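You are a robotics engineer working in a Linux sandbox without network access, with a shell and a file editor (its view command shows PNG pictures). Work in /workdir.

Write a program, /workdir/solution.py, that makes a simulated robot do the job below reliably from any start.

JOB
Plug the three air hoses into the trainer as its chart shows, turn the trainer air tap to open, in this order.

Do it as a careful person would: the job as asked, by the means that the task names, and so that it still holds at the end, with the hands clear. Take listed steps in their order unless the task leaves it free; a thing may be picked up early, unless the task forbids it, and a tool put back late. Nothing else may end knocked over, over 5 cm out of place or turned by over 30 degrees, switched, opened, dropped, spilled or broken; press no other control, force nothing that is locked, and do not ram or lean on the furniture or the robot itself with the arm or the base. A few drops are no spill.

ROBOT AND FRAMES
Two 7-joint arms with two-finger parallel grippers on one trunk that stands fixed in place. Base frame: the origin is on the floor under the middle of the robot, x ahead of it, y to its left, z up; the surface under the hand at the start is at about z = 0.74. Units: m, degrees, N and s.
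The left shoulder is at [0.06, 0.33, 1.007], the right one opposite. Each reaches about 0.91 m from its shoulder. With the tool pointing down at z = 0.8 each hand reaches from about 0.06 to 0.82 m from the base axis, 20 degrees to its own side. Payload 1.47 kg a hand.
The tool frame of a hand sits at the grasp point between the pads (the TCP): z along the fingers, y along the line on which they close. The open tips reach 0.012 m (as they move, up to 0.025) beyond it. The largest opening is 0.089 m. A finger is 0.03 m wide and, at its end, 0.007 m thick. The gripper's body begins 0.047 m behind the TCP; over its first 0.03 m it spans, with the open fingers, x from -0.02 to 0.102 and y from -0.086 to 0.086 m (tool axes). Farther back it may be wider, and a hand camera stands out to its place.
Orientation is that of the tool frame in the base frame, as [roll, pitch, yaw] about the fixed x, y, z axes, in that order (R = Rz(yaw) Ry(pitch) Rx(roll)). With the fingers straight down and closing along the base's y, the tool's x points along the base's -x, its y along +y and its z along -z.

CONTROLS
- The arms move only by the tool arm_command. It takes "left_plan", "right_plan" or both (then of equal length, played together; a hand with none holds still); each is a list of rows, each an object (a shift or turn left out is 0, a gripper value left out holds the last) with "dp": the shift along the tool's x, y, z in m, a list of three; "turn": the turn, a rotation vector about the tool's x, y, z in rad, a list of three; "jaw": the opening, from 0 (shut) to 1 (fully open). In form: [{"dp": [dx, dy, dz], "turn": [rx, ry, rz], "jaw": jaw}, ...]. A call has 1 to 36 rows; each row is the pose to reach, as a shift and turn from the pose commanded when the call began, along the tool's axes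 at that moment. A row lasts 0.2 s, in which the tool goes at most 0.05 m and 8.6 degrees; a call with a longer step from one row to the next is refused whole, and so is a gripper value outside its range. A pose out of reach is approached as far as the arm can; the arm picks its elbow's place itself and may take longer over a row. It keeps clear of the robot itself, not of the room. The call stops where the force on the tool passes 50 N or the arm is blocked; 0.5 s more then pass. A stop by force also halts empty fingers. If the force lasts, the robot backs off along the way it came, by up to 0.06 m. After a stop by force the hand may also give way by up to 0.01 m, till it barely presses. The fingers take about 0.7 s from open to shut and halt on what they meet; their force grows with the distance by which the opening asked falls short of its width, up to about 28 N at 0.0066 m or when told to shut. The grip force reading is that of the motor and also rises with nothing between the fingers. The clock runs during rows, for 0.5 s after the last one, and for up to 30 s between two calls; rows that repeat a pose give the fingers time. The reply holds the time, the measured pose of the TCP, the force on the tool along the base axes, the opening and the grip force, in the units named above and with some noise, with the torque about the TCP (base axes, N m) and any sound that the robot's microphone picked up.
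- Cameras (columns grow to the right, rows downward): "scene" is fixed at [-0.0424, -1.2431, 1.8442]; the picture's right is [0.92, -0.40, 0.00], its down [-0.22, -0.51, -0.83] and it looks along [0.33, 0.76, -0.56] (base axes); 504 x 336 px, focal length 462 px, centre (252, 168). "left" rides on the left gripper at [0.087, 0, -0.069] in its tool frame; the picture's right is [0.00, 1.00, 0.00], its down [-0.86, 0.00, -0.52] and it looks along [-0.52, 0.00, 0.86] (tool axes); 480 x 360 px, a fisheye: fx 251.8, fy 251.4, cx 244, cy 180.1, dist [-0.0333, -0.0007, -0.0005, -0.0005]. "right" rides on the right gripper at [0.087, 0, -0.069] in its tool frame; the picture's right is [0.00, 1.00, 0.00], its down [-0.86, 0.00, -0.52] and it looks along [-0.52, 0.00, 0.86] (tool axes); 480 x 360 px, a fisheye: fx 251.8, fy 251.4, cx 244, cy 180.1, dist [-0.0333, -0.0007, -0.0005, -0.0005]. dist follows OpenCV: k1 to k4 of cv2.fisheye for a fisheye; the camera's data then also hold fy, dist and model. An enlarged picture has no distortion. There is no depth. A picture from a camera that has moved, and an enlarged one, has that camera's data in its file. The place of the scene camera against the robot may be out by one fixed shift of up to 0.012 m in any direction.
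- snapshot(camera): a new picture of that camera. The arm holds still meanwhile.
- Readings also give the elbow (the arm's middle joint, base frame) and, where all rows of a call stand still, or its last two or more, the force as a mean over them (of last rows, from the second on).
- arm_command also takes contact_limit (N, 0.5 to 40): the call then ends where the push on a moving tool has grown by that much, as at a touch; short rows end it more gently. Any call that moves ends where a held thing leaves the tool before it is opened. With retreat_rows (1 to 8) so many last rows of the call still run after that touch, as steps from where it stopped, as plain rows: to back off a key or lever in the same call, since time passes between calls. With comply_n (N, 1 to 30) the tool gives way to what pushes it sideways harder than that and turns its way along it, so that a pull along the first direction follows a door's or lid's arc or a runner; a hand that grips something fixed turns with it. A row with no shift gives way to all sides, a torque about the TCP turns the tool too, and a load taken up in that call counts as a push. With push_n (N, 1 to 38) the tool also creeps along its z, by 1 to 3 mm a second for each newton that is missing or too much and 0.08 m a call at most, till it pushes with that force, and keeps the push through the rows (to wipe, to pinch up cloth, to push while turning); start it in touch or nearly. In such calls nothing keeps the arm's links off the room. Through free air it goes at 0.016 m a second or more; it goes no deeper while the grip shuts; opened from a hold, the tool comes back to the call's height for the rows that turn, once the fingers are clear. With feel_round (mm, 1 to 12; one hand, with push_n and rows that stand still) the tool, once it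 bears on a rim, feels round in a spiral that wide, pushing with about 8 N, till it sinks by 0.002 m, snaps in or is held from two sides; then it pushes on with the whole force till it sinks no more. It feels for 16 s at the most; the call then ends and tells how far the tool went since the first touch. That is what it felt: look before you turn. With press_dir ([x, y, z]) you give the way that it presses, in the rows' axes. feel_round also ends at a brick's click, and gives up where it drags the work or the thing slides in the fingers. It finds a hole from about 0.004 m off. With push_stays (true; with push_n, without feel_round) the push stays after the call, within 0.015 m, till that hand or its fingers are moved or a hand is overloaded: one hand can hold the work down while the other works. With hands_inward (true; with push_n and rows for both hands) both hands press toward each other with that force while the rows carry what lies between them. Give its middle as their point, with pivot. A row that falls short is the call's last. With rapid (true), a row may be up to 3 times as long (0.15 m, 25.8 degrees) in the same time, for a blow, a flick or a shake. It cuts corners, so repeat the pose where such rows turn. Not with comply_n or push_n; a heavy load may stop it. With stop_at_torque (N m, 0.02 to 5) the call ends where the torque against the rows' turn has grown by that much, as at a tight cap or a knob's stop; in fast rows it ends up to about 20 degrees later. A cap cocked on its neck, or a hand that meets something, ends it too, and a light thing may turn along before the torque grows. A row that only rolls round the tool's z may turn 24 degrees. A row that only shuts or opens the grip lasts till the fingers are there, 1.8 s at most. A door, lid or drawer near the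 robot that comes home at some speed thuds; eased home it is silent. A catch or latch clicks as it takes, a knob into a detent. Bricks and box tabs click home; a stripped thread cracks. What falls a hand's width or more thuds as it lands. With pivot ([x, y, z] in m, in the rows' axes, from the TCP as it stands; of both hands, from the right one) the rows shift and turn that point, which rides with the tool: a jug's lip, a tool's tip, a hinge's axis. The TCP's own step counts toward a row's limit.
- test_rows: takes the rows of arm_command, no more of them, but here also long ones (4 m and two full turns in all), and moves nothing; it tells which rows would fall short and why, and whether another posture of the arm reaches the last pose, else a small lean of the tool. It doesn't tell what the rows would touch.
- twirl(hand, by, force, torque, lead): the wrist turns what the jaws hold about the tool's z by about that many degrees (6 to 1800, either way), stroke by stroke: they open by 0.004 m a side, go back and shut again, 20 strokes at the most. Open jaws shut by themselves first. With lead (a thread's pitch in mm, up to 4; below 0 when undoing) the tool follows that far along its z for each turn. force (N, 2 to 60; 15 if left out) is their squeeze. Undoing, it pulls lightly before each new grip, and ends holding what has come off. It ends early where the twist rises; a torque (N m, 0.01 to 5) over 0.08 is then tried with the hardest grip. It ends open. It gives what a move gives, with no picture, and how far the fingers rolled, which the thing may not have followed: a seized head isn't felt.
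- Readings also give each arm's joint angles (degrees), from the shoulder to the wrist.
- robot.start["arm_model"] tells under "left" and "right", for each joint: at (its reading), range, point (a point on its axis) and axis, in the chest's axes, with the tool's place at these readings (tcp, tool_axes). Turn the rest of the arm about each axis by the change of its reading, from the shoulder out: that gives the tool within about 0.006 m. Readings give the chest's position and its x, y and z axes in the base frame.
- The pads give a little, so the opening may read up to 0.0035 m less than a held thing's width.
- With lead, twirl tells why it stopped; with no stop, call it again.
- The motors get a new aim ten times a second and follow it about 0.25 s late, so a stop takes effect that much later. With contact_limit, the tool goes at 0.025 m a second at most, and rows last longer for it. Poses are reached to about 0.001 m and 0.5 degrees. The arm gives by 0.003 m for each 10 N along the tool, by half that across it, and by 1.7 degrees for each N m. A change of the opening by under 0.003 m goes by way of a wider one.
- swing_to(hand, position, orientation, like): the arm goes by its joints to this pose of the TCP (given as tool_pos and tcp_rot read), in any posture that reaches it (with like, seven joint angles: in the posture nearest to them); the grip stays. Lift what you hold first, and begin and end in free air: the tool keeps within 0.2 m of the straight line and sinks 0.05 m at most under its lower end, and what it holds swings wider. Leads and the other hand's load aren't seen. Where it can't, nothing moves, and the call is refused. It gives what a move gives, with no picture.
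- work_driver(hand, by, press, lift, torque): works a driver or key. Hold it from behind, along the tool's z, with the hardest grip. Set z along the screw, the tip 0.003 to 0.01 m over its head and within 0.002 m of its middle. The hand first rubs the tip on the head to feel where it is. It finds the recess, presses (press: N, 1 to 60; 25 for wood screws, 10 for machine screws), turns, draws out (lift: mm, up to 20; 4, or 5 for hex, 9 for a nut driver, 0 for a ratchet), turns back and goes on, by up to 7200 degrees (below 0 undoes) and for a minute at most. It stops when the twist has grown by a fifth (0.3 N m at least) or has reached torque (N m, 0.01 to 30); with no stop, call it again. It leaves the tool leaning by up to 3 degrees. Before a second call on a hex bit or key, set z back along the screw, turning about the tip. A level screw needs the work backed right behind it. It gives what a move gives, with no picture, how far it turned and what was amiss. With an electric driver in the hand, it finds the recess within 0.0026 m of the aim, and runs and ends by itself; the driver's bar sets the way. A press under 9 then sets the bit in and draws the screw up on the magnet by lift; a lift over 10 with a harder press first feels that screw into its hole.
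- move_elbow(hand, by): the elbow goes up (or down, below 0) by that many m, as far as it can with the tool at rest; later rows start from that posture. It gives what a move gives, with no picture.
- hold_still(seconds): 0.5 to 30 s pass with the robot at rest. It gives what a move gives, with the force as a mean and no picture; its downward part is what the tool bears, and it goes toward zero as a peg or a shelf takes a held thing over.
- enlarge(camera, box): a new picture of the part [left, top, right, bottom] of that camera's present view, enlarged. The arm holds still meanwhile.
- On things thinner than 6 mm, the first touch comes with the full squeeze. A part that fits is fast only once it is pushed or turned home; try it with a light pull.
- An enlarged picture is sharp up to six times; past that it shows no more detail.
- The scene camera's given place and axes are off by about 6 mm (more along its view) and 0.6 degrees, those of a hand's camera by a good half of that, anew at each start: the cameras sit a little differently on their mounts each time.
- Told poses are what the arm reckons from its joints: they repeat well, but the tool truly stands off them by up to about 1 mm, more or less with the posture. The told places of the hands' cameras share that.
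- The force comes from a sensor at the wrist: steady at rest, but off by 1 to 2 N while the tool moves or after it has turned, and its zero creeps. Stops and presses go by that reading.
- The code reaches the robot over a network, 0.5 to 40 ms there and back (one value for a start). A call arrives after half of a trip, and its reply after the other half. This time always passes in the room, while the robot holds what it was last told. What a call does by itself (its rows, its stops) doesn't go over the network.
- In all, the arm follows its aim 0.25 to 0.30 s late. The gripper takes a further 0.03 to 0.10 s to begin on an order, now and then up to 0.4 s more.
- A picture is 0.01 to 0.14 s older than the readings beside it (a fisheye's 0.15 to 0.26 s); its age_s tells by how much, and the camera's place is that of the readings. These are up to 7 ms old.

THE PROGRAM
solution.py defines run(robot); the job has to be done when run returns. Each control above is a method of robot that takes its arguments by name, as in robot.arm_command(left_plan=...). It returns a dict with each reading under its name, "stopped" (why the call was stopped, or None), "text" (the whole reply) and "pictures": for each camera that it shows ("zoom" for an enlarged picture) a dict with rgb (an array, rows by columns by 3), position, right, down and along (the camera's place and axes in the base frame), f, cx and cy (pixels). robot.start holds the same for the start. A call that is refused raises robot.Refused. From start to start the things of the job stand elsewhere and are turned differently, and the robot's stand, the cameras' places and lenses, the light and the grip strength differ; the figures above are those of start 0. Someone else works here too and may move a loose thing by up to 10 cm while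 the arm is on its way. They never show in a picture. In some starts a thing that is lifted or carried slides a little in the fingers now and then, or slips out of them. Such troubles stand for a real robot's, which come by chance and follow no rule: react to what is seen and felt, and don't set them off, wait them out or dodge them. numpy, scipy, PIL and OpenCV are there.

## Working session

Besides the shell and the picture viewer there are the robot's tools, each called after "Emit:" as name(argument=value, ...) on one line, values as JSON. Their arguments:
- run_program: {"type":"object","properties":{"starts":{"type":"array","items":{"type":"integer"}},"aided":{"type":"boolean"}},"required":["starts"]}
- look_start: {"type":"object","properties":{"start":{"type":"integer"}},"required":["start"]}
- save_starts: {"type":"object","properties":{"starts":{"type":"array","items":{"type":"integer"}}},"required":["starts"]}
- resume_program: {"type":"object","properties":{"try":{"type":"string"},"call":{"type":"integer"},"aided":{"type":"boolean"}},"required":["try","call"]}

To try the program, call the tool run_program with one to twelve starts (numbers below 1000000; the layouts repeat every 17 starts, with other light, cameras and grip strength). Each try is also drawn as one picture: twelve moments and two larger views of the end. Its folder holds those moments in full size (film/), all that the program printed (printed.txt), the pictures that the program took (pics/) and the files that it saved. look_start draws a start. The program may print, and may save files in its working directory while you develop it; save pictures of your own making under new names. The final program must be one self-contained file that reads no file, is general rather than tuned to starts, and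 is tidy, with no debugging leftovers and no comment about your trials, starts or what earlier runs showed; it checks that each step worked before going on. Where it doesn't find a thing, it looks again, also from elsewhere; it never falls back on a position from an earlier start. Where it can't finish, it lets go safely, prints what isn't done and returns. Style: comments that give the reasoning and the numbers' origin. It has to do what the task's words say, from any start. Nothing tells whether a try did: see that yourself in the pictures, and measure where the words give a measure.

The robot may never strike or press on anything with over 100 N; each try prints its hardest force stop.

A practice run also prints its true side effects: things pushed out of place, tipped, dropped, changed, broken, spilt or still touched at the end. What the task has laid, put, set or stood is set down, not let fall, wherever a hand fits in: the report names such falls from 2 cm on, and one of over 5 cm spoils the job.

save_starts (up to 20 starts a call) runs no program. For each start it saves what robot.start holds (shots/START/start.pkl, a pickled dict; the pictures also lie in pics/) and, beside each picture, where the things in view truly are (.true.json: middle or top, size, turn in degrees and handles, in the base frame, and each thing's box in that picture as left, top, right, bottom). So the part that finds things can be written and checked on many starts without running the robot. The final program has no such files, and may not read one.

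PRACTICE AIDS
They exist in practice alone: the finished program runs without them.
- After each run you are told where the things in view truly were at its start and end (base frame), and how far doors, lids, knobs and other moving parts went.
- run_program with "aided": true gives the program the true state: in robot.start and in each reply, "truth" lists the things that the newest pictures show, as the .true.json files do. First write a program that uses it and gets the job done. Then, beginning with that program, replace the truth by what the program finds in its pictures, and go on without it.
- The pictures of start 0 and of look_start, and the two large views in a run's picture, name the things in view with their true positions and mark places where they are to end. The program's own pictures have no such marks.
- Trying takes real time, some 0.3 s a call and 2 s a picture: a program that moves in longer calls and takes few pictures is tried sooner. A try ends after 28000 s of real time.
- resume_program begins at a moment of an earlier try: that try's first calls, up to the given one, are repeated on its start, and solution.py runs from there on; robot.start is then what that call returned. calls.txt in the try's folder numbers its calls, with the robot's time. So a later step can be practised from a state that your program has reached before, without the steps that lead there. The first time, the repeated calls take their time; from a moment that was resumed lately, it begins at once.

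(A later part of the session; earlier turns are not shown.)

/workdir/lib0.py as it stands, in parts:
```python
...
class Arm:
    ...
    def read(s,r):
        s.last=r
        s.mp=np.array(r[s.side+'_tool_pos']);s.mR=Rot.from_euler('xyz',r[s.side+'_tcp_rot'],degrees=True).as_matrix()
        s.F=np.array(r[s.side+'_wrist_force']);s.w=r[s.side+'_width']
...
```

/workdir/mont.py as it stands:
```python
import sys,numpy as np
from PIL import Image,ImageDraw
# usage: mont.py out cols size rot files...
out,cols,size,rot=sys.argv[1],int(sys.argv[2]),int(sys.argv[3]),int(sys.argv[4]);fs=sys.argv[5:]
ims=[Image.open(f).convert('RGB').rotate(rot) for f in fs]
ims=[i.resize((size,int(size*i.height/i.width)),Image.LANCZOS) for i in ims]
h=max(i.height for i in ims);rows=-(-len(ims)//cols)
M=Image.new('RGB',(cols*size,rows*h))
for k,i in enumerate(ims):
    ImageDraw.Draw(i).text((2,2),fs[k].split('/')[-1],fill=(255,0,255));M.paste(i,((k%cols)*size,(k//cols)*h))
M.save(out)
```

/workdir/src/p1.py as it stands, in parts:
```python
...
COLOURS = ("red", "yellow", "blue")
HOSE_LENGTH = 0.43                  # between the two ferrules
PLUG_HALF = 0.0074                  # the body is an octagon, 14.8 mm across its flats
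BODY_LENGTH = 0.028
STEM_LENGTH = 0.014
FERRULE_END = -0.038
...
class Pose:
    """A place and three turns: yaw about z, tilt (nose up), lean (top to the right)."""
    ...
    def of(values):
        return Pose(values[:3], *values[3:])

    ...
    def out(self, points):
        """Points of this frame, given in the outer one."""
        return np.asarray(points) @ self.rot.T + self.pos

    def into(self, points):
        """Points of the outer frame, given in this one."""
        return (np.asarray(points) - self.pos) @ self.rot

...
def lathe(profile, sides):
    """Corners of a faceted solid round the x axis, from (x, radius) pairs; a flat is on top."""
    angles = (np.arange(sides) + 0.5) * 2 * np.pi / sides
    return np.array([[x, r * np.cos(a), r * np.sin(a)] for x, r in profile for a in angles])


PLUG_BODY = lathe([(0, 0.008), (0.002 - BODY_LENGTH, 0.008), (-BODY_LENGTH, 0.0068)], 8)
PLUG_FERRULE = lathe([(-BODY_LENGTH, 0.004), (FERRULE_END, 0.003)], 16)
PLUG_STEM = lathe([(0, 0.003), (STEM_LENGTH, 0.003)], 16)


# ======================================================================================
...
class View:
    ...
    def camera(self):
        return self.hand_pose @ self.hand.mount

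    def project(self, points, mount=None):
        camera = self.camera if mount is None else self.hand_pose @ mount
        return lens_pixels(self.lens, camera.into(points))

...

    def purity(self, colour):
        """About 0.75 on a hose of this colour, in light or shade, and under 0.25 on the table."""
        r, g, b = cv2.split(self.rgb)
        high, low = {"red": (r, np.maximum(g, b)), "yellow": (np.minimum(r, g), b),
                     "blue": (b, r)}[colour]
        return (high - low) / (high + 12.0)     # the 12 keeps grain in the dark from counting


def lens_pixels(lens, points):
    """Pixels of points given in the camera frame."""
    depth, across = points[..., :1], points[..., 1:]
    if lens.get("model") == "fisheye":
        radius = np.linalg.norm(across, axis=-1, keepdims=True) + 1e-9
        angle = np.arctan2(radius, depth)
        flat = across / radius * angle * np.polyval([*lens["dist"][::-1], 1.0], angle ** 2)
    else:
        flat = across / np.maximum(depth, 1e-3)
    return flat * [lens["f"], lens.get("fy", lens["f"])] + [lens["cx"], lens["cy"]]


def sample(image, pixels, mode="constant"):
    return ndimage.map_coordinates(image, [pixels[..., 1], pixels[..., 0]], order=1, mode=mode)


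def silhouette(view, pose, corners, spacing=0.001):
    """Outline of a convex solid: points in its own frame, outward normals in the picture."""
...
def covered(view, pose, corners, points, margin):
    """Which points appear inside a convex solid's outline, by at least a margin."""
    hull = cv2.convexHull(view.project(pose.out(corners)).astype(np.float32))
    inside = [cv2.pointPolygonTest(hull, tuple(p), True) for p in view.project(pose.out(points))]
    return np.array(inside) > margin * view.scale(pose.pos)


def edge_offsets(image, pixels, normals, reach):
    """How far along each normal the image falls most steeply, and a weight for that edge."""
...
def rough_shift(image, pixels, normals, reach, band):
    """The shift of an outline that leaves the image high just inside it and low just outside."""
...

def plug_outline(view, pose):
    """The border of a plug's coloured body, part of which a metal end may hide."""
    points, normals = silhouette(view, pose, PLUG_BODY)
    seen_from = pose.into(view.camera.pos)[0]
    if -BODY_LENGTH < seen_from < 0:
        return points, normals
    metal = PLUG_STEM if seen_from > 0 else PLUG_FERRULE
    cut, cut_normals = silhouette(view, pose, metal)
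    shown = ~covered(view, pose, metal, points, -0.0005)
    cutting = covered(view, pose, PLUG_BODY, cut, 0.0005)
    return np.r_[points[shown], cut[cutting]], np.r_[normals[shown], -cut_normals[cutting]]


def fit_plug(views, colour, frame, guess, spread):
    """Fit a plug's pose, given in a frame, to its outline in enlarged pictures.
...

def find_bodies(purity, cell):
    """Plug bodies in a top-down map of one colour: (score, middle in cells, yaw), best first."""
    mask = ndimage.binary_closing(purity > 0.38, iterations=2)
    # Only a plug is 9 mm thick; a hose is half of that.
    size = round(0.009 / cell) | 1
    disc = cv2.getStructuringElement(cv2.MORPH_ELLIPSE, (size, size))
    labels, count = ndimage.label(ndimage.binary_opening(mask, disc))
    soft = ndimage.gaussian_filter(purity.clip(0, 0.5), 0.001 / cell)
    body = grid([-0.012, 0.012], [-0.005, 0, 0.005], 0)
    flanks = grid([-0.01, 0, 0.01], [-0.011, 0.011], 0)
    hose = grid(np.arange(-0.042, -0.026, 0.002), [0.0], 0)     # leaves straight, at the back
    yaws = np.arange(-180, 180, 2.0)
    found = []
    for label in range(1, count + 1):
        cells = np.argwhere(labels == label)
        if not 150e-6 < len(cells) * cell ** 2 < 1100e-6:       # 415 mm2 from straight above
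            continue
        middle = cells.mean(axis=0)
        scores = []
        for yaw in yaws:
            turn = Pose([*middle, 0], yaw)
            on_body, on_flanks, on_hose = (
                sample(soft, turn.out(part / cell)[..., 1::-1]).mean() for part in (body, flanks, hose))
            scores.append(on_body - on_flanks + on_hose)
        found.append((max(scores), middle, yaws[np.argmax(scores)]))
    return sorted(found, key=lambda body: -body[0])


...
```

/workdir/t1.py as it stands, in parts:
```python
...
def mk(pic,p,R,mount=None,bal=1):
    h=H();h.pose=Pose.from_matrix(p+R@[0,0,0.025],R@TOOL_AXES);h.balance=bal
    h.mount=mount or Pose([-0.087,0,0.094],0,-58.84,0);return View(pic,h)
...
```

View /workdir/start0/pics/000_scene.png

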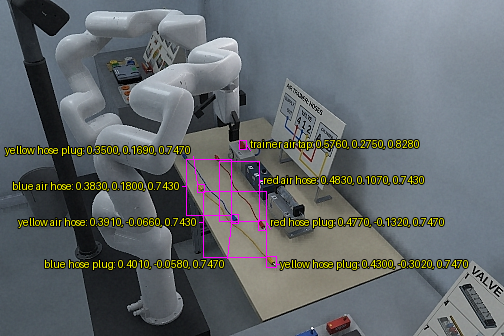

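```bash
cd /workdir && python3 mont.py v/a.png 4 400 180 $(for i in 0 1 2 3 4 5 6 7 8 9 10 11; do echo shots/$i/pics/000_left.png; done) && ls runs/*/ && cat shots/0/pics/000_left.true.json | head -c 3000
```

```text
runs/002_start0/:
calls.txt
film
film.png
log.pkl
pics
printed.txt
solution.py

runs/003_start0/:
calls.txt
film
film.png
log.pkl
pics
printed.txt
solution.py

runs/004_start0/:
calls.txt
film
film.png
log.pkl
pics
printed.txt
solution.py

runs/005_start10/:
calls.txt
film
film.png
log.pkl
pics
printed.txt
solution.py

runs/006_start1/:
calls.txt
film
film.png
log.pkl
pics
printed.txt
solution.py
{"time_s": 0.0, "things": [{"name": "blue air hose", "centre": [0.383, 0.18, 0.743], "corners": [[0.364, 0.394, 0.747], [0.399, -0.034, 0.747], [0.399, -0.034, 0.747], [0.364, 0.394, 0.747]], "top_z": 0.747, "box": [104, 80, 333, 107]}, {"name": "blue hose plug", "centre": [0.362, 0.418, 0.747], "size": [0.016, 0.016, 0.052], "yaw": 5.0, "tilt": 90, "foot_top_z": [0.737, 0.758], "box": [329, 76, 357, 88]}, {"name": "blue hose plug", "centre": [0.401, -0.058, 0.747], "size": [0.016, 0.016, 0.052], "yaw": 5.0, "tilt": 90, "foot_top_z": [0.737, 0.758], "box": [84, 102, 105, 114]}, {"name": "red air hose", "centre": [0.483, 0.107, 0.743], "corners": [[0.485, 0.322, 0.747], [0.478, -0.108, 0.747], [0.478, -0.108, 0.747], [0.485, 0.322, 0.747]], "top_z": 0.747, "box": [84, 134, 288, 151]}, {"name": "red hose plug", "centre": [0.485, 0.346, 0.747], "size": [0.016, 0.016, 0.052], "yaw": -1.0, "tilt": 90, "foot_top_z": [0.737, 0.758], "box": [288, 138, 314, 146]}, {"name": "red hose plug", "centre": [0.477, -0.132, 0.747], "size": [0.016, 0.016, 0.052], "yaw": -1.0, "tilt": 90, "foot_top_z": [0.737, 0.758], "box": [67, 140, 85, 149]}, {"name": "yellow air hose", "centre": [0.391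, -0.066, 0.743], "corners": [[0.354, 0.145, 0.747], [0.426, -0.278, 0.747], [0.426, -0.278, 0.747], [0.354, 0.145, 0.747]], "top_z": 0.747, "box": [31, 72, 189, 131]}, {"name": "yellow hose plug", "centre": [0.35, 0.169, 0.747], "size": [0.016, 0.016, 0.052], "yaw": 10.0, "tilt": 90, "foot_top_z": [0.737, 0.758], "box": [187, 64, 218, 76]}, {"name": "yellow hose plug", "centre": [0.43, -0.302, 0.747], "size": [0.016, 0.016, 0.052], "yaw": 10.0, "tilt": 90, "foot_top_z": [0.737, 0.758], "box": [21, 127, 33, 137]}, {"name": "trainer air tap", "centre": [0.576, 0.275, 0.828], "handles": [[0.576, 0.275, 0.834]], "moves": "turns", "axis": [0.0, 0.0, -1.0], "pivot": [0.576, 0.275, 0.816], "now": -0.0, "shut_open": [0.0, 90.0], "box": [253, 197, 276, 214]}]}
```

View /workdir/v/a.png

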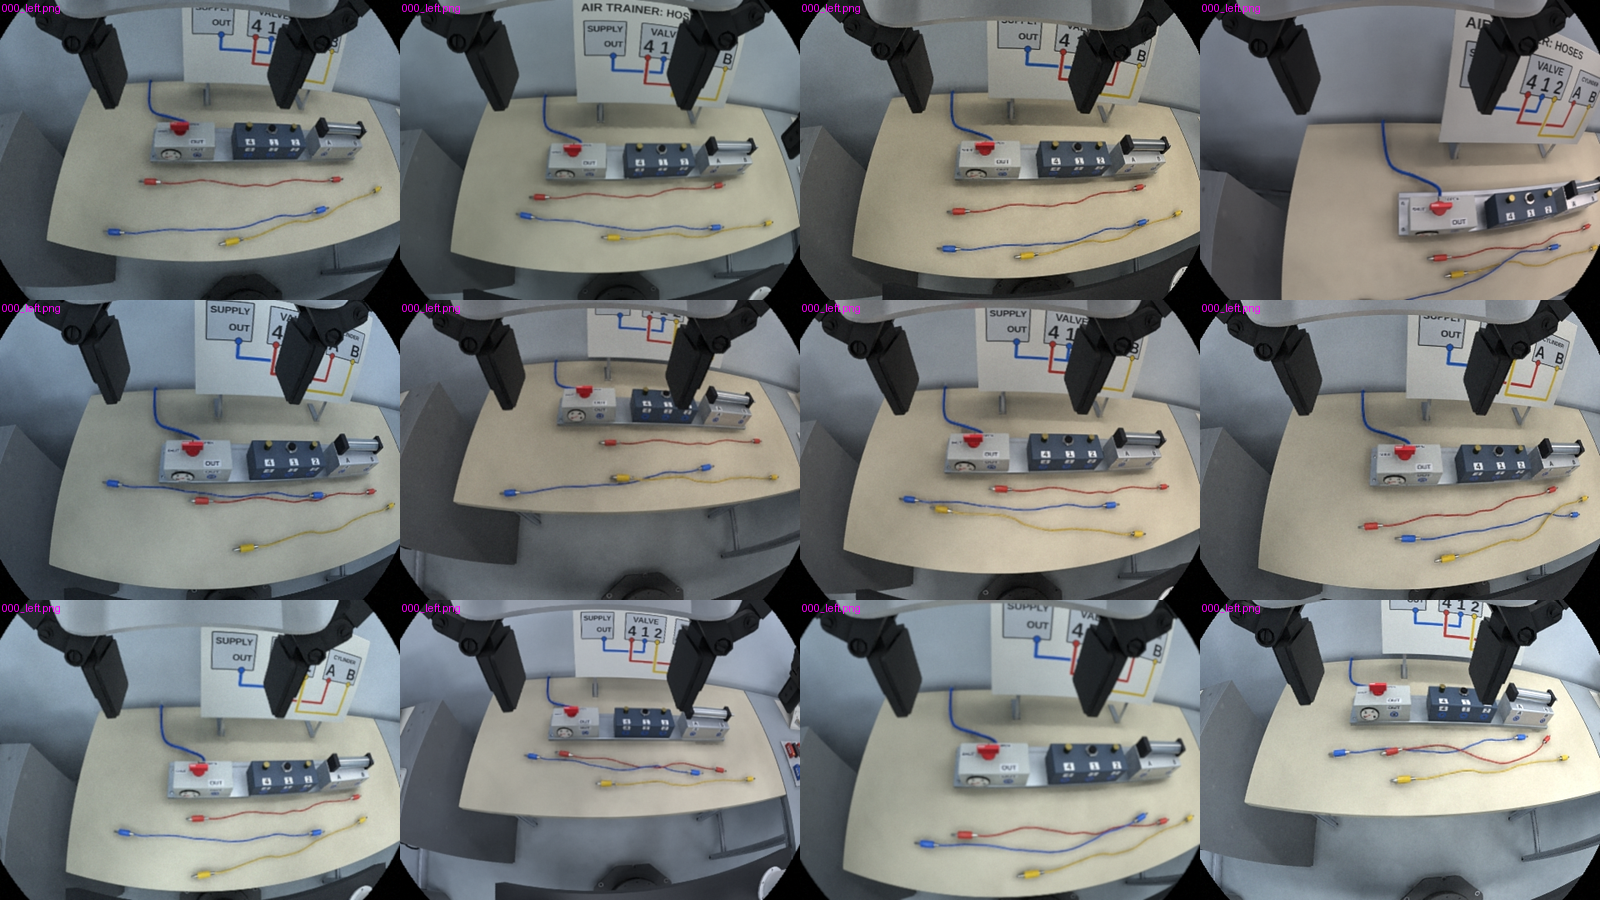

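```bash
cd /workdir && cat > t4.py <<'E'
import pickle,numpy as np
from PIL import Image,ImageDraw
L=pickle.load(open('runs/006_start1/log.pkl','rb'))
print([(i,p['tag'],p['side'][0]) for i,p in enumerate(L)])
ims=[]
for i in [1,2,5,6,7,8,13,14,17,18,19,20]:
    p=L[i];im=Image.fromarray(p['rgb'][::-1,::-1]).resize((400,400));ImageDraw.Draw(im).text((3,3),f"{i} {p['tag']} {p['side']}",fill=(255,0,255));ims.append(np.array(im))
Image.fromarray(np.vstack([np.hstack(ims[k:k+4]) for k in (0,4,8)])).save('v/a.png')
E
python3 t4.py; cat runs/006_start1/printed.txt | grep -E "PROBE|HEARD" | head -50
```

```text
[(0, '', 'r'), (1, 'pre', 'l'), (2, 'held', 'l'), (3, 'pre', 'r'), (4, 'held', 'r'), (5, 'front', 'l'), (6, 'front', 'l'), (7, 'in', 'l'), (8, 'rel', 'l'), (9, 'front', 'r'), (10, 'front', 'r'), (11, 'in', 'r'), (12, 'rel', 'r'), (13, 'pre', 'l'), (14, 'held', 'l'), (15, 'pre', 'r'), (16, 'held', 'r'), (17, 'front', 'l'), (18, 'front', 'l'), (19, 'in', 'l'), (20, 'rel', 'l'), (21, 'front', 'r'), (22, 'front', 'r'), (23, 'in', 'r'), (24, 'rel', 'r'), (25, 'pre', 'l'), (26, 'held', 'l'), (27, 'pre', 'r'), (28, 'held', 'r'), (29, 'front', 'l'), (30, 'front', 'l'), (31, 'in', 'l'), (32, 'rel', 'l'), (33, 'front', 'r'), (34, 'front', 'r'), (35, 'in', 'r'), (36, 'rel', 'r')]
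HEARD [] ['stopped', 'text', 'time', 'chest position', 'chest axes', 'truth', 'pictures']
PROBE (0, 0) [-37.5   0.6   0.4] [-28.4  -0.4  -0.1] [-1.  -0.8 -0.3]
PROBE (1, 0) [-38.7   2.    0. ] [-32.8   1.9   0.1] [-1.  -0.2 -0.2]
PROBE (2, 0) [-38.5   2.5   0. ] [-32.9   1.8  -0.5] [-1.1  0.  -0.6]
PROBE (3, 0) [-38.4   2.9   0.7] [-33.    2.9   0.3] [-0.2  0.2 -0.3]
PROBE (-1, 0) [-38.3  -0.7   0.3] [-29.   -0.8  -0.3] [-3.7  0.  -0.8]
PROBE (-2, 0) [-35.9  -1.5   0.9] [-30.7  -0.8   0.2] [ 0.4  1.7 -2. ]
PROBE (-3, 0) [-38.   -4.1   1. ] [-33.3  -4.3   0.4] [-0.6  0.   0. ]
PROBE (0, 1) [-37.   -0.2   1.4] [-30.9  -0.7   0.2] [ 0.2 -0.2 -1.9]
PROBE (0, 2) [-38.    0.7   3.2] [-33.3   0.9   2.5] [-0.4  0.  -0.5]
PROBE (0, -1) [-37.4  -0.1  -0.2] [-29.   -0.5  -0.2] [-1.3  0.1  0.1]
PROBE (0, -2) [-38.2   0.2  -2.3] [-32.8   0.3  -2.8] [-0.8  0.3 -0.3]
HEARD ['heard: snap'] ['stopped', 'text', 'time', 'chest position', 'chest axes', 'heard', 'truth', 'pictures']
HEARD ["stopped in row 13 (left hand): the force on the tool changed by as much as was asked; the commanded pose now lies on the row's line, as far along as the tool got"] ['stopped', 'text', 'time', 'chest position', 'chest axes', 'stopped in row 13 (left hand)', 'truth', 'pictures']
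PROBE (0, 0) [-37.8  -0.4   0. ] [-26.2  -0.2  -0.5] [-0.3  0.1  0. ]
PROBE (1, 0) [-38.4   0.7   0.7] [-27.7   0.5   0.5] [ 0.2 -0.2  0.4]
PROBE (2, 0) [-38.2   2.7   0.5] [-27.1   2.1   0. ] [-0.4  0.1 -0.2]
PROBE (3, 0) [-37.9   3.7   0.2] [-26.4   3.6   0.1] [-0.1  0.1 -0.4]
PROBE (-1, 0) [-38.   -1.4  -0.1] [-26.9  -1.   -0.3] [-0.2  0.2 -0.1]
PROBE (-2, 0) [-38.3  -2.3   0.6] [-27.7  -1.9   0.2] [-0.4 -0.3  0.1]
PROBE (-3, 0) [-37.7  -2.8   0.7] [-26.7  -3.3   0.2] [-0.4  0.1  0.1]
PROBE (0, 1) [-37.8   0.5   1.3] [-27.    0.6   0.9] [0.2 0.2 0.2]
PROBE (0, 2) [-38.3  -0.5   2.4] [-27.2  -0.5   2.2] [0.1 0.2 0.1]
PROBE (0, -1) [-37.8   0.3  -1. ] [-27.    0.   -1.3] [-0.3  0.1 -0.1]
PROBE (0, -2) [-37.9   0.1  -2.1] [-26.4   0.2  -2.1] [0.3 0.4 0. ]
HEARD [] ['stopped', 'text', 'time', 'chest position', 'chest axes', 'truth', 'pictures']
HEARD [] ['stopped', 'text', 'time', 'chest position', 'chest axes', 'truth', 'pictures']
HEARD ['the left tool went since the first touch: [0.0151, -0.0037, 0.0027]', 'heard: snap', 'stopped in row 13 (left hand): it sank and bears again, or is held from two sides; the commanded pose is now the measured one'] ['stopped', 'text', 'time', 'the left tool went since the first touch', 'chest position', 'chest axes', 'heard', 'stopped in row 13 (left hand)', 'truth', 'pictures']
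HEARD ["stopped in row 5 (left hand): the force on the tool changed by as much as was asked; the commanded pose now lies on the row's line, as far along as the tool got"] ['stopped', 'text', 'time', 'chest position', 'chest axes', 'stopped in row 5 (left hand)', 'truth', 'pictures']
HEARD ['the right tool went since the first touch: [0.015, -0.0035, 0.0011]', 'heard: snap', 'stopped in row 13 (right hand): it sank and bears again, or is held from two sides; the commanded pose is now the measured one'] ['stopped', 'text', 'time', 'the right tool went since the first touch', 'chest position', 'chest axes', 'heard', 'stopped in row 13 (right hand)', 'truth', 'pictures']
HEARD ["stopped in row 5 (right hand): the force on the tool changed by as much as was asked; the commanded pose now lies on the row's line, as far along as the tool got"] ['stopped', 'text', 'time', 'chest position', 'chest axes', 'stopped in row 5 (right hand)', 'truth', 'pictures']
HEARD [] ['stopped', 'text', 'time', 'chest position', 'chest axes', 'truth', 'pictures']
HEARD ["stopped in row 12 (left hand): the force on the tool changed by as much as was asked; the commanded pose now lies on the row's line, as far along as the tool got"] ['stopped', 'text', 'time', 'chest position', 'chest axes', 'stopped in row 12 (left hand)', 'truth', 'pictures']
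HEARD ['heard: snap'] ['stopped', 'text', 'time', 'chest position', 'chest axes', 'heard', 'truth', 'pictures']
HEARD ["stopped in row 12 (right hand): the force on the tool changed by as much as was asked; the commanded pose now lies on the row's line, as far along as the tool got"] ['stopped', 'text', 'time', 'chest position', 'chest axes', 'stopped in row 12 (right hand)', 'truth', 'pictures']
```

View /workdir/v/a.png

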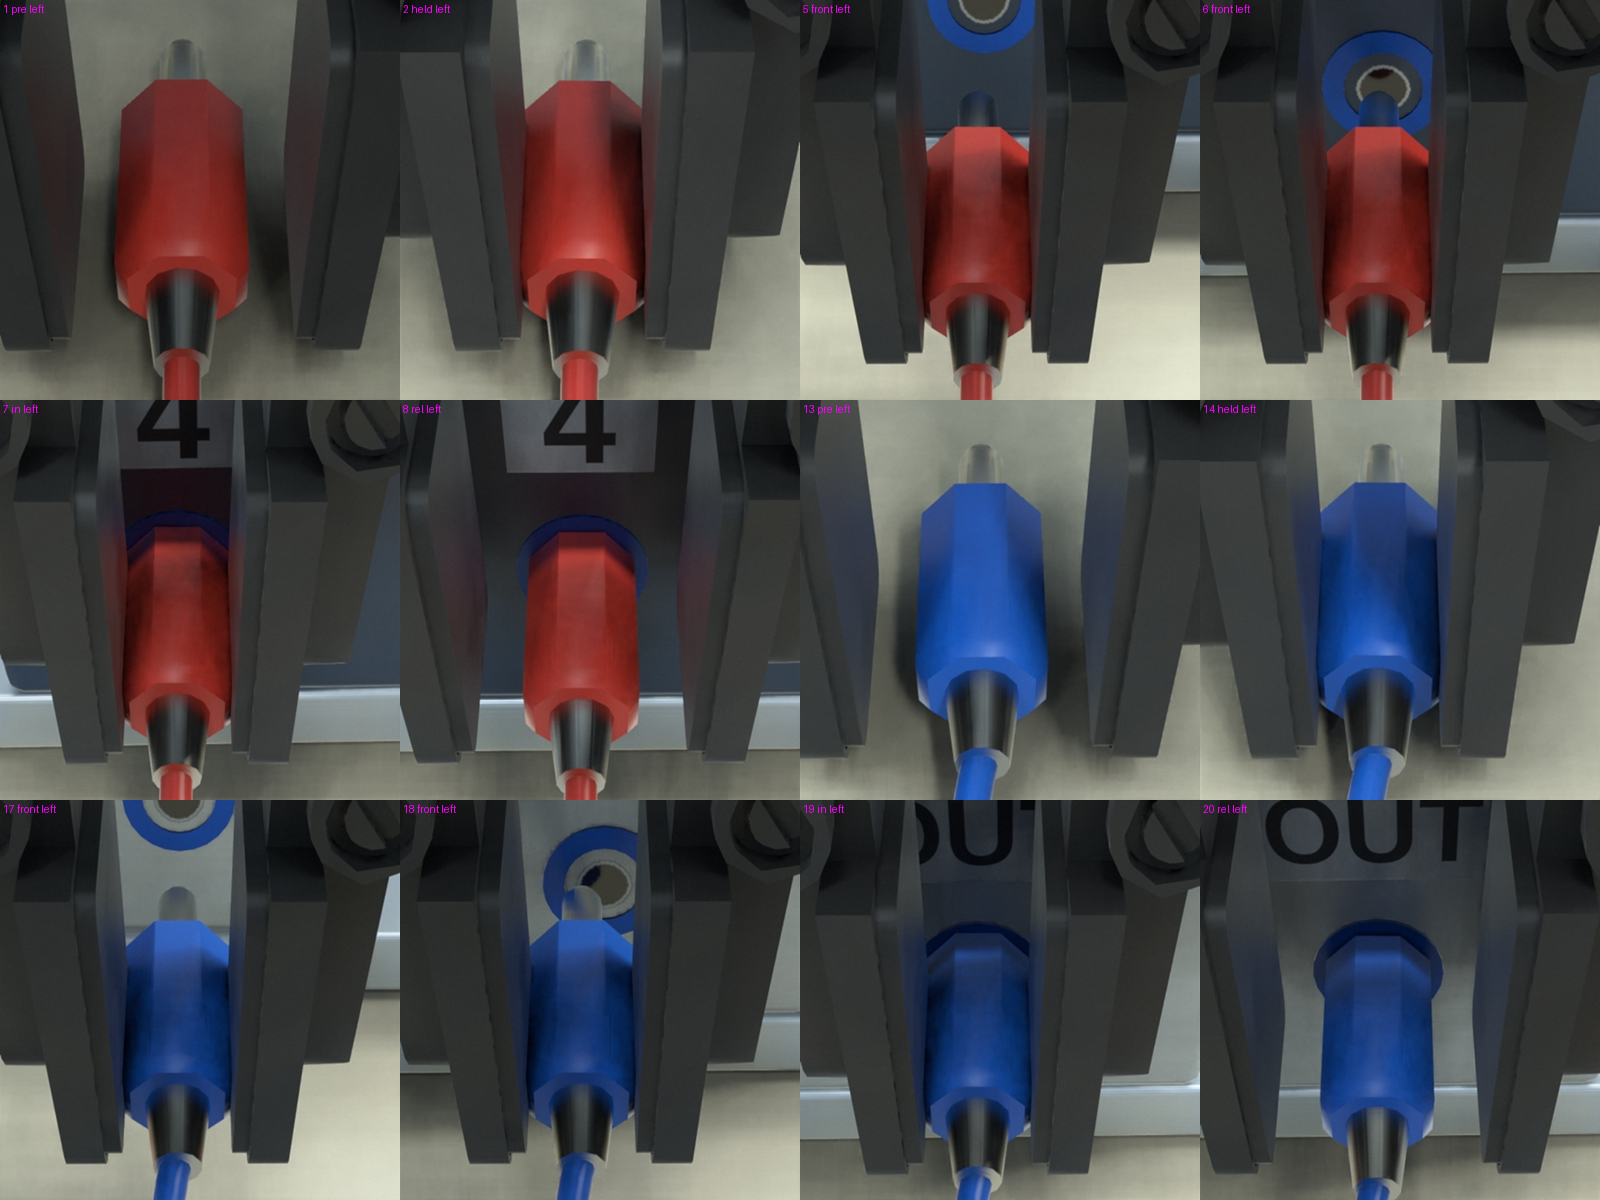

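```bash
cd /workdir && cat > t5.py <<'E'
from t1 import *
import p1
from PIL import Image
def chroma(v,colour):
    r,g,b=cv2.split(v.rgb)
    return {"red":r-(g+b)/2,"yellow":(r+g)/2-b,"blue":b-r}[colour]
L=pickle.load(open('runs/006_start1/log.pkl','rb'))
ims=[]
for i,col in [(1,'red'),(4,'red'),(27,'yellow'),(29,'yellow'),(15,'blue'),(21,'blue')]:
    p=L[i];v=mk(p,p['p'],p['R'])
    q,sc=fit_plug([v],col,v.hand_pose,Pose([0.02,0,0.003]),[0.006,0.006,0.006,2,0.3,2]);print(i,p['tag'],q.values,sc)
    im=cv2.resize(p['rgb'],None,fx=1.6,fy=1.6,interpolation=cv2.INTER_CUBIC);pose=v.hand_pose@q;pts,n=plug_outline(v,pose)
    for u in v.project(pose.out(np.r_[pts,PLUG_STEM[16:],PLUG_FERRULE[16:]])):cv2.circle(im,tuple((((u+.5)*1.6-.5)*16).astype(int)),16,(0,255,0),-1,cv2.LINE_AA,4)
    c=int(768-1.6*v.project(pose.pos)[0]);ims.append(im[::-1,::-1][:,c-200:c+200])
Image.fromarray(np.vstack([np.hstack(ims[:3]),np.hstack(ims[3:])])).save('v/a.png')
E
python3 t5.py
```

```text
1 pre [ 0.0163  0.0027  0.0076  0.5651 -2.0138 -0.0845] 0.8541666666666666
4 held [ 0.0221 -0.0004 -0.0151  0.4805  0.1179  0.2165] 0.34782608695652173
27 pre [ 0.022  -0.0015 -0.0006  0.7015 -0.911   0.0104] 0.8865979381443299
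29 front [ 0.0237  0.0027  0.0045  0.3493  3.9718 -0.3337] 0.7526881720430108
15 pre [ 0.0221  0.0009  0.0007 -0.3161 -0.1192  1.005 ] 0.7244897959183674
21 front [ 0.0249 -0.0005 -0.0012 -1.1156  2.6478 -0.8809] 0.7978723404255319
```

View /workdir/v/a.png

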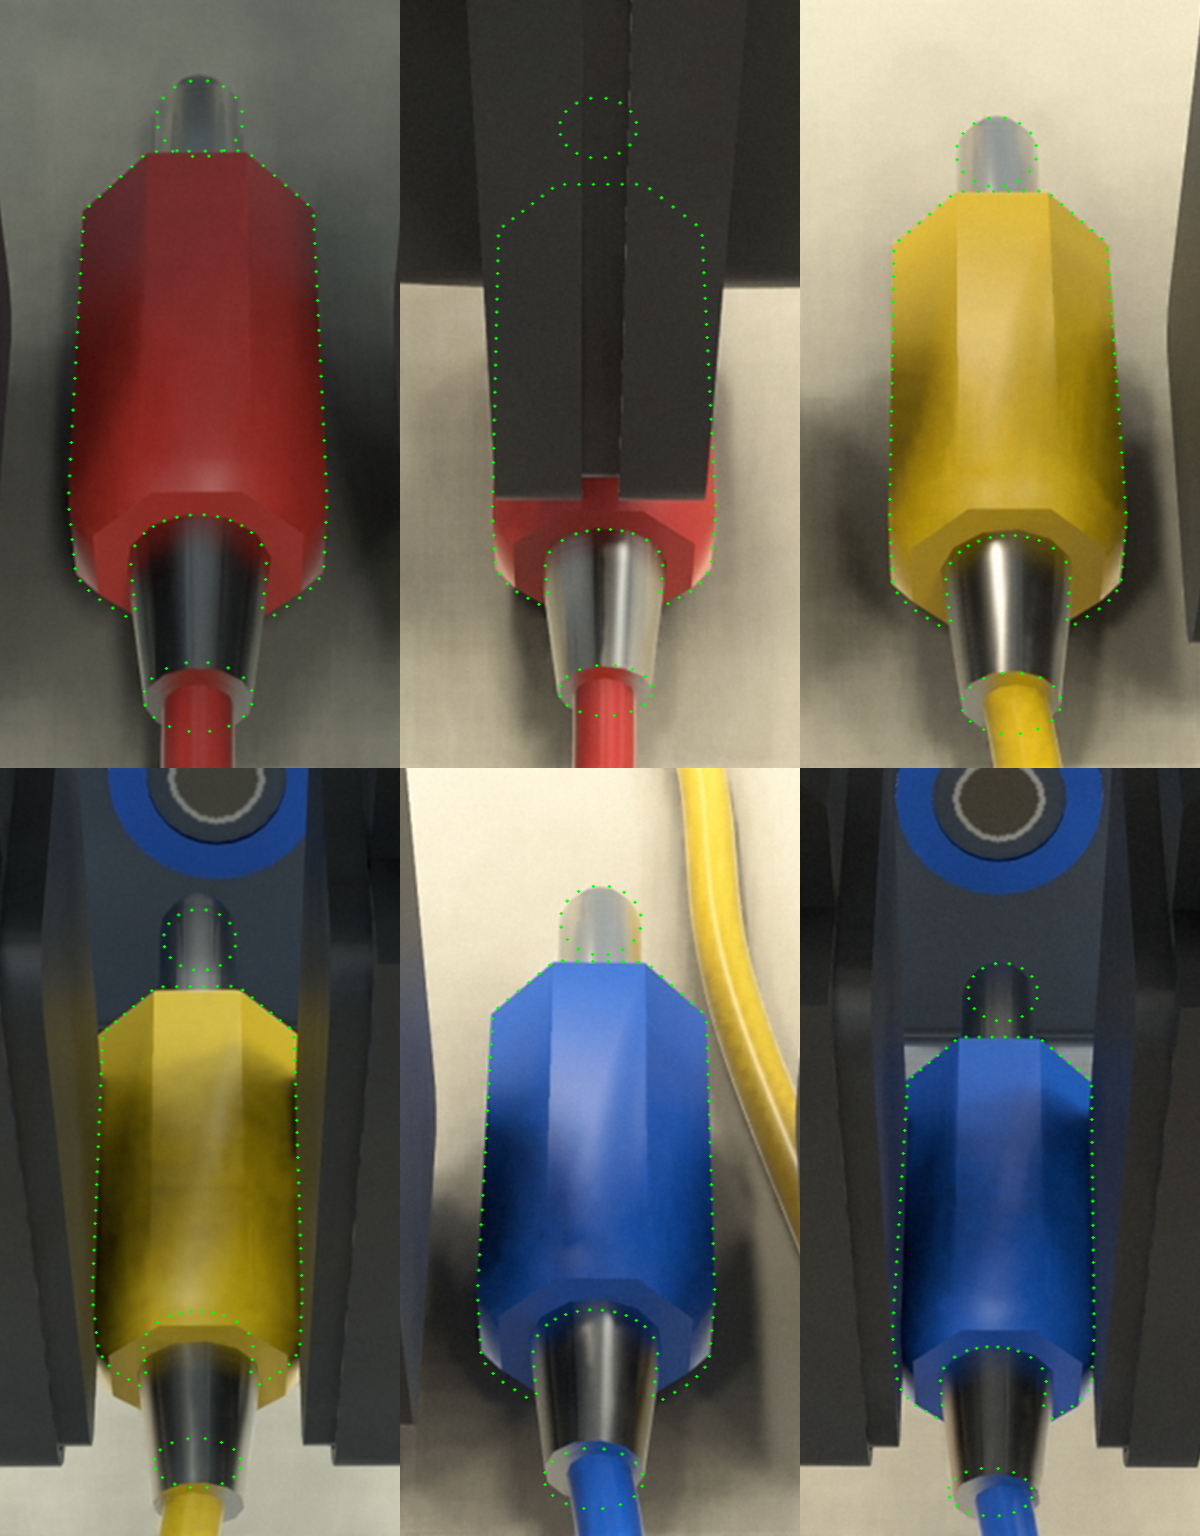

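```bash
cd /workdir && python3 - <<'E'
import re
s=open('src/p1.py').read()
a=s.index('    def purity(self, colour):');b=s.index('def lens_pixels')
s=s[:a]+'''    def channels(self, colour):
        """The channel that this colour leaves bright and the one that it leaves dark."""
        r, g, b = cv2.split(self.rgb)
        return {"red": (r, np.maximum(g, b)), "yellow": (np.minimum(r, g), b), "blue": (b, r)}[colour]

    def chroma(self, colour):
        """Linear in the pixel values, so blur doesn't shift its edges."""
        return np.subtract(*self.channels(colour))

    def purity(self, colour):
        """About 0.75 on a hose of this colour, in light or shade, and under 0.25 on the table."""
        high, low = self.channels(colour)
        return (high - low) / (high + 12.0)     # the 12 keeps grain in the dark from counting


'''+s[b:]
a=s.index('def plug_outline');b=s.index('def find_bodies')
s=s[:a]+'''def plug_outline(view, pose, held):
    """Where a plug's colour ends: at its body's border and where a metal end hides it."""
    points, normals = silhouette(view, pose, PLUG_BODY)
    if held:    # the pads hide the flanks
        ends = (points[:, 0] > -1e-6) | (points[:, 0] < 1e-6 - BODY_LENGTH)
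        points, normals = points[ends], normals[ends]
    seen_from = pose.into(view.camera.pos)[0]
    if -BODY_LENGTH < seen_from < 0:
        return points, normals
    metal = PLUG_STEM if seen_from > 0 else PLUG_FERRULE
    cut, cut_normals = silhouette(view, pose, metal)
    shown = ~covered(view, pose, metal, points, -0.0005)
    cutting = covered(view, pose, PLUG_BODY, cut, 0.0005)
    points, normals = np.r_[points[shown], cut[cutting]], np.r_[normals[shown], -cut_normals[cutting]]
    if seen_from < 2 * FERRULE_END:     # from behind, the hose's first millimetre tells the tilt
        root, root_normals = silhouette(view, pose, HOSE_ROOT, 0.0004)
        upper = root[:, 2] > 0.7 * HOSE_RADIUS
        points, normals = np.r_[points, root[upper]], np.r_[normals, root_normals[upper]]
    return points, normals


def fit_plug(views, colour, frame, guess, spread, held=False):
    """Fit a plug's pose, given in a frame, to its outline in enlarged pictures.

    spread tells how far each of the six values may be from the guess. Returns the pose
    and the share of the outline that lies on an edge.
    """
    images = [(view.purity(colour), view.chroma(colour)) for view in views]
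    spread = np.array(spread)

    def posed(change):
        return Pose.of(guess.values + change * spread)

    def misses(change, edges):
        pose = frame @ posed(change)
        return np.concatenate([
            np.sum((view.project(pose.out(points)) - targets) * normals, axis=1) / scale
            for view, scale, points, normals, targets in edges])

    change = np.zeros(6)
    for search, reach in ((0.009, 0.003), (0, 0.002), (0, 0.001), (0, 0.0006)):
        pose = frame @ posed(change)
        edges, weights = [], []
        for view, (purity, chroma) in zip(views, images):
            scale = view.scale(pose.pos)
            points, normals = plug_outline(view, pose, held)
            pixels = view.project(pose.out(points))
            if search:
                whole, outward = plug_outline(view, pose, False)
                pixels += rough_shift(purity, view.project(pose.out(whole)), outward,
                                      search * scale, 0.001 * scale)
            offsets, weight = edge_offsets(chroma, pixels, normals, reach * scale)
            targets = pixels + normals * offsets[:, None]
            edges.append((view, scale, points, normals, targets))
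            # An edge counts only if it has the plug's colour on its inner side.
            weights.extend(weight * (sample(purity, targets - 0.0008 * scale * normals) > 0.3))
        weights = np.array(weights)
        noise = 0.15 * reach
        change = least_squares(lambda c: np.r_[softened(weights * misses(c, edges) / noise), c], change).x
    return posed(change), np.mean((np.abs(misses(change, edges)) < 0.0004) & (weights > 0.2))


def softened(misses):
    """Residuals whose squares grow only slowly beyond 1, so that stray edges hardly count."""
    return np.sign(misses) * np.sqrt(np.log1p(misses ** 2))


'''+s[b:]
s=s.replace("PLUG_STEM = lathe([(0, 0.003), (STEM_LENGTH, 0.003)], 16)\n","PLUG_STEM = lathe([(0, 0.003), (STEM_LENGTH, 0.003)], 16)\nHOSE_ROOT = lathe([(FERRULE_END, HOSE_RADIUS)], 16)\n")
s=s.replace("PLUG_HALF = 0.0074 ","HOSE_RADIUS = 0.002\nPLUG_HALF = 0.0074 ")
s=s.replace("(-BODY_LENGTH, 0.0068)","(-BODY_LENGTH, 0.0065)")
open('src/p1.py','w').write(s)
E
cat > t5.py <<'E'
from t1 import *
from PIL import Image
ims=[]
for run in ('004_start0','006_start1'):
  L=pickle.load(open(f'runs/{run}/log.pkl','rb'))
  for side in ('left','right'):
   for i,p in enumerate(L):
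    if p['side']!=side or p['tag'] not in('pre','held','front','rel') or p['w']<0.012:continue
    v=mk(p,p['p'],p['R']);col=max(COLOURS,key=lambda c:(v.purity(c)[100:300,150:330]>0.5).sum())
    t0=time.time();held=p['w']<0.017
    q,sc=fit_plug([v],col,v.hand_pose,Pose([0.02,0,0.003]),[0.005,0.005,0.005,2,10,2],held);print(run,i,side,col,p['tag'],(q.values*[1e3,1e3,1e3,1,1,1]).round(1),round(sc,2),round(time.time()-t0,2))
E
python3 t5.py
```

```text
004_start0 0 left red pre [21.4 -0.7  3.6 -0.  -2.3 -0.6] 0.89 0.29
004_start0 1 left red held [22.5 -0.6  4.1 -0.1 -2.   0.7] 0.8 0.3
004_start0 2 left red front [23.1 -0.5  3.9  0.1 -1.4  0.6] 0.69 0.27
004_start0 4 left red rel [22.2 -0.6  4.4 -0.1 -2.3  0.4] 0.82 0.3
004_start0 10 left blue pre [23.2 -1.5  4.7  0.3 -2.1 -0.4] 0.92 0.22
004_start0 11 left blue held [23.5 -0.4  3.9  0.3 -1.3 -0.6] 0.85 0.22
004_start0 12 left blue front [24.1 -0.5  3.5  0.2 -0.9 -0.4] 0.83 0.22
004_start0 14 left blue rel [25.9  0.   6.4  0.1  5.4 -1. ] 0.81 0.28
004_start0 20 left yellow pre [20.  0.  3.  0.  0.  0.] 0.0 0.1
004_start0 24 left blue rel [12.7 -0.2 15.9 -0.5  8.5  0. ] 0.25 0.44
004_start0 5 right red pre [  1.4  -6.6  -5.9   0.  -27.3   0.1] 0.35 0.49
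004_start0 9 right blue rel [ 7.5  0.2 12.8 -0.1  7.  -0.5] 0.25 0.99
004_start0 15 right blue pre [19.6  0.6 -3.3  0.2 -3.2  0.7] 0.92 0.35
004_start0 16 right blue held [22.9  1.3 -5.6  1.1 -0.3  1. ] 0.92 0.37
004_start0 17 right blue front [20.7  1.1 -3.8  0.3 -1.3  0.8] 0.9 0.27
004_start0 19 right blue rel [32.4 -7.3  2.2 -3.4  2.3 -0.2] 0.25 0.4
004_start0 25 right red pre [20.  0.  3.  0.  0.  0.] 0.0 0.17
004_start0 29 right blue rel [ 8.2  0.5 12.8 -0.3  8.7 -0.2] 0.24 0.63
006_start1 1 left red pre [16.3  2.7  7.5  0.6 -2.4  0. ] 0.97 0.63
006_start1 2 left red held [15.7  2.4  7.7  0.  -3.1  1. ] 0.98 0.29
006_start1 5 left red front [16.   2.5  7.6  0.5 -2.7  0.5] 0.8 0.22
006_start1 6 left red front [15.7  2.5  7.8  0.4 -3.   0.5] 0.86 0.24
006_start1 8 left red rel [16.   2.5  6.6  0.4 -2.7  0.3] 0.91 0.28
006_start1 13 left blue pre [17.6  2.3  7.3  0.7 -2.2 -0. ] 0.94 0.37
006_start1 14 left blue held [17.9  2.5  7.2  0.  -2.2  0.6] 0.84 0.32
006_start1 17 left blue front [17.2  2.5  7.6  0.4 -3.4  0.6] 0.78 0.29
006_start1 18 left blue front [17.1  2.5  7.7  0.3 -3.5  0.7] 0.78 0.27
006_start1 20 left blue rel [16.7  2.5  5.   0.2 -4.5  0.5] 0.8 0.42
006_start1 25 left yellow pre [17.   3.7  8.6  0.3  1.2  0.9] 0.98 0.29
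006_start1 26 left yellow held [18.7  2.4  7.9 -0.3  2.8  1. ] 0.91 0.42
006_start1 29 left yellow front [19.4  2.6  7.8  0.6  6.5  0.2] 0.98 0.27
006_start1 30 left yellow front [18.9  2.6  8.1  0.5  6.2  0.4] 1.0 0.28
006_start1 32 left yellow rel [17.3  2.4  6.8  0.7 -0.2  0.9] 0.97 0.61
006_start1 3 right red pre [ 21.8  -0.6 -15.9   0.1  -3.    0.1] 0.99 0.27
006_start1 12 right blue rel [10.5 -0.7 12.4 -0.1 11.9 -0.1] 0.23 0.54
006_start1 15 right blue pre [22.1  0.9  0.5 -0.2 -2.9  0.5] 0.88 0.28
006_start1 16 right blue held [21.4 -0.4  1.  -0.2 -3.4  0.9] 0.74 0.33
006_start1 21 right blue front [22.3 -0.4  0.5 -0.1  0.1  0.4] 0.96 0.27
006_start1 22 right blue front [21.9 -0.4  0.8 -0.2 -0.2  0.8] 0.96 0.42
006_start1 24 right blue rel [23.2 -0.3  3.2 -0.   7.8  0.5] 0.86 0.37
006_start1 27 right yellow pre [21.6 -1.5 -0.4  0.6 -2.7  0.4] 1.0 0.56
006_start1 28 right yellow held [20.7 -0.2  0.1  0.4 -3.9  0.6] 0.84 0.28
006_start1 33 right yellow front [20.9 -0.4 -0.1 -0.3 -3.6  0.9] 0.88 0.28
006_start1 34 right yellow front [21.2 -0.4 -0.3 -0.3 -3.4  0.7] 0.94 0.26
006_start1 36 right yellow rel [21.9 -0.4 -0.2 -0.1 -0.9  0.4] 0.89 0.24
```

```bash
cd /workdir && cat > t6.py <<'E'
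from t1 import *
import p1
D=[]
for run,idx in (('004_start0',[0,10,15]),('006_start1',[1,13,3,15,27])):
  L=pickle.load(open(f'runs/{run}/log.pkl','rb'))
  for i in idx:
    p=L[i];v=mk(p,p['p'],p['R']);col=max(COLOURS,key=lambda c:(v.purity(c)[100:300,150:330]>0.5).sum())
    q,sc=fit_plug([v],col,v.hand_pose,Pose([0.02,0,0.003]),[0.005,0.005,0.005,2,10,2]);pose=v.hand_pose@q
    pts,n=plug_outline(v,pose,False);px=v.project(pose.out(pts));s=v.scale(pose.pos);o,w=edge_offsets(v.chroma(col),px,n,0.0008*s)
    D.append((v,pose,pts,n,px+n*o[:,None],w,s))
def warp(pts,k):
    p=pts.copy();x=pts[:,0];r=np.hypot(pts[:,1],pts[:,2])
    p[:,0]=np.interp(x,[-0.038,-0.028,-0.026,0],[-0.038+k[0]/1e3,-0.028+k[1]/1e3,-0.026+k[2]/1e3,0])
    f=np.where(r>0.005,np.interp(x,[-0.028,-0.026,0],[1+k[3]/6.5,1,1+k[4]/8]),np.where(r>0.0025,1+k[5]/4,1))
    p[:,1:]*=f[:,None];return p
for mask in ([1,1,1,1,1,1],[1,1,1,1,0,1],[0,0,0,0,0,0]):
  def f(x):
    out=[]
    for j,(v,pose,pts,n,t,w,s) in enumerate(D):
        d=x[6+5*j:11+5*j];P=Pose(pose.pos+d[:3]/1e3,pose.yaw+d[3],0,d[4])
        out.append(w*((v.project(P.out(warp(pts,x[:6]*mask)))-t)*n).sum(1)/s*1e4)
    return np.concatenate(out)
  r=least_squares(f,np.zeros(6+5*len(D)),loss='soft_l1');print(r.x[:6],r.cost,r.fun.std());print(np.array([D[j][0].hand_pose.into(D[j][1].pos+r.x[6+5*j:9+5*j]/1e3)*1e3 for j in range(len(D))]).round(1).T)
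E
python3 t6.py
```

```text
[ 1.8501  1.0705  1.2139  0.0365 -0.0116  0.1087] 150.5374669382909 1.1086134298580919
[[ 20.8  22.5  19.   15.4  16.5  20.8  21.3  20.7]
 [ -0.7  -1.5   0.6   2.7   2.3  -0.6   0.9  -1.5]
 [  4.3   5.4  -2.5   8.4   8.3 -14.7   1.3   0.5]]
[ 1.8361  1.0616  1.1859  0.0399 27.989   0.1115] 150.73431857779494 1.108758420858022
[[ 20.8  22.6  19.1  15.5  16.6  20.9  21.3  20.7]
 [ -0.7  -1.5   0.6   2.7   2.3  -0.6   0.9  -1.5]
 [  4.2   5.4  -2.5   8.3   8.2 -14.8   1.3   0.5]]
[4.9541 0.012  0.8081 0.3807 0.3786 2.5618] 812.1089547917909 2.067265805830547
[[ 23.1  24.8  22.   18.   19.   24.   24.   23.2]
 [ -0.7  -1.6   0.6   2.8   2.4  -0.6   0.9  -1.5]
 [  2.7   4.   -4.7   6.6   6.6 -17.5  -0.7  -1.3]]
```

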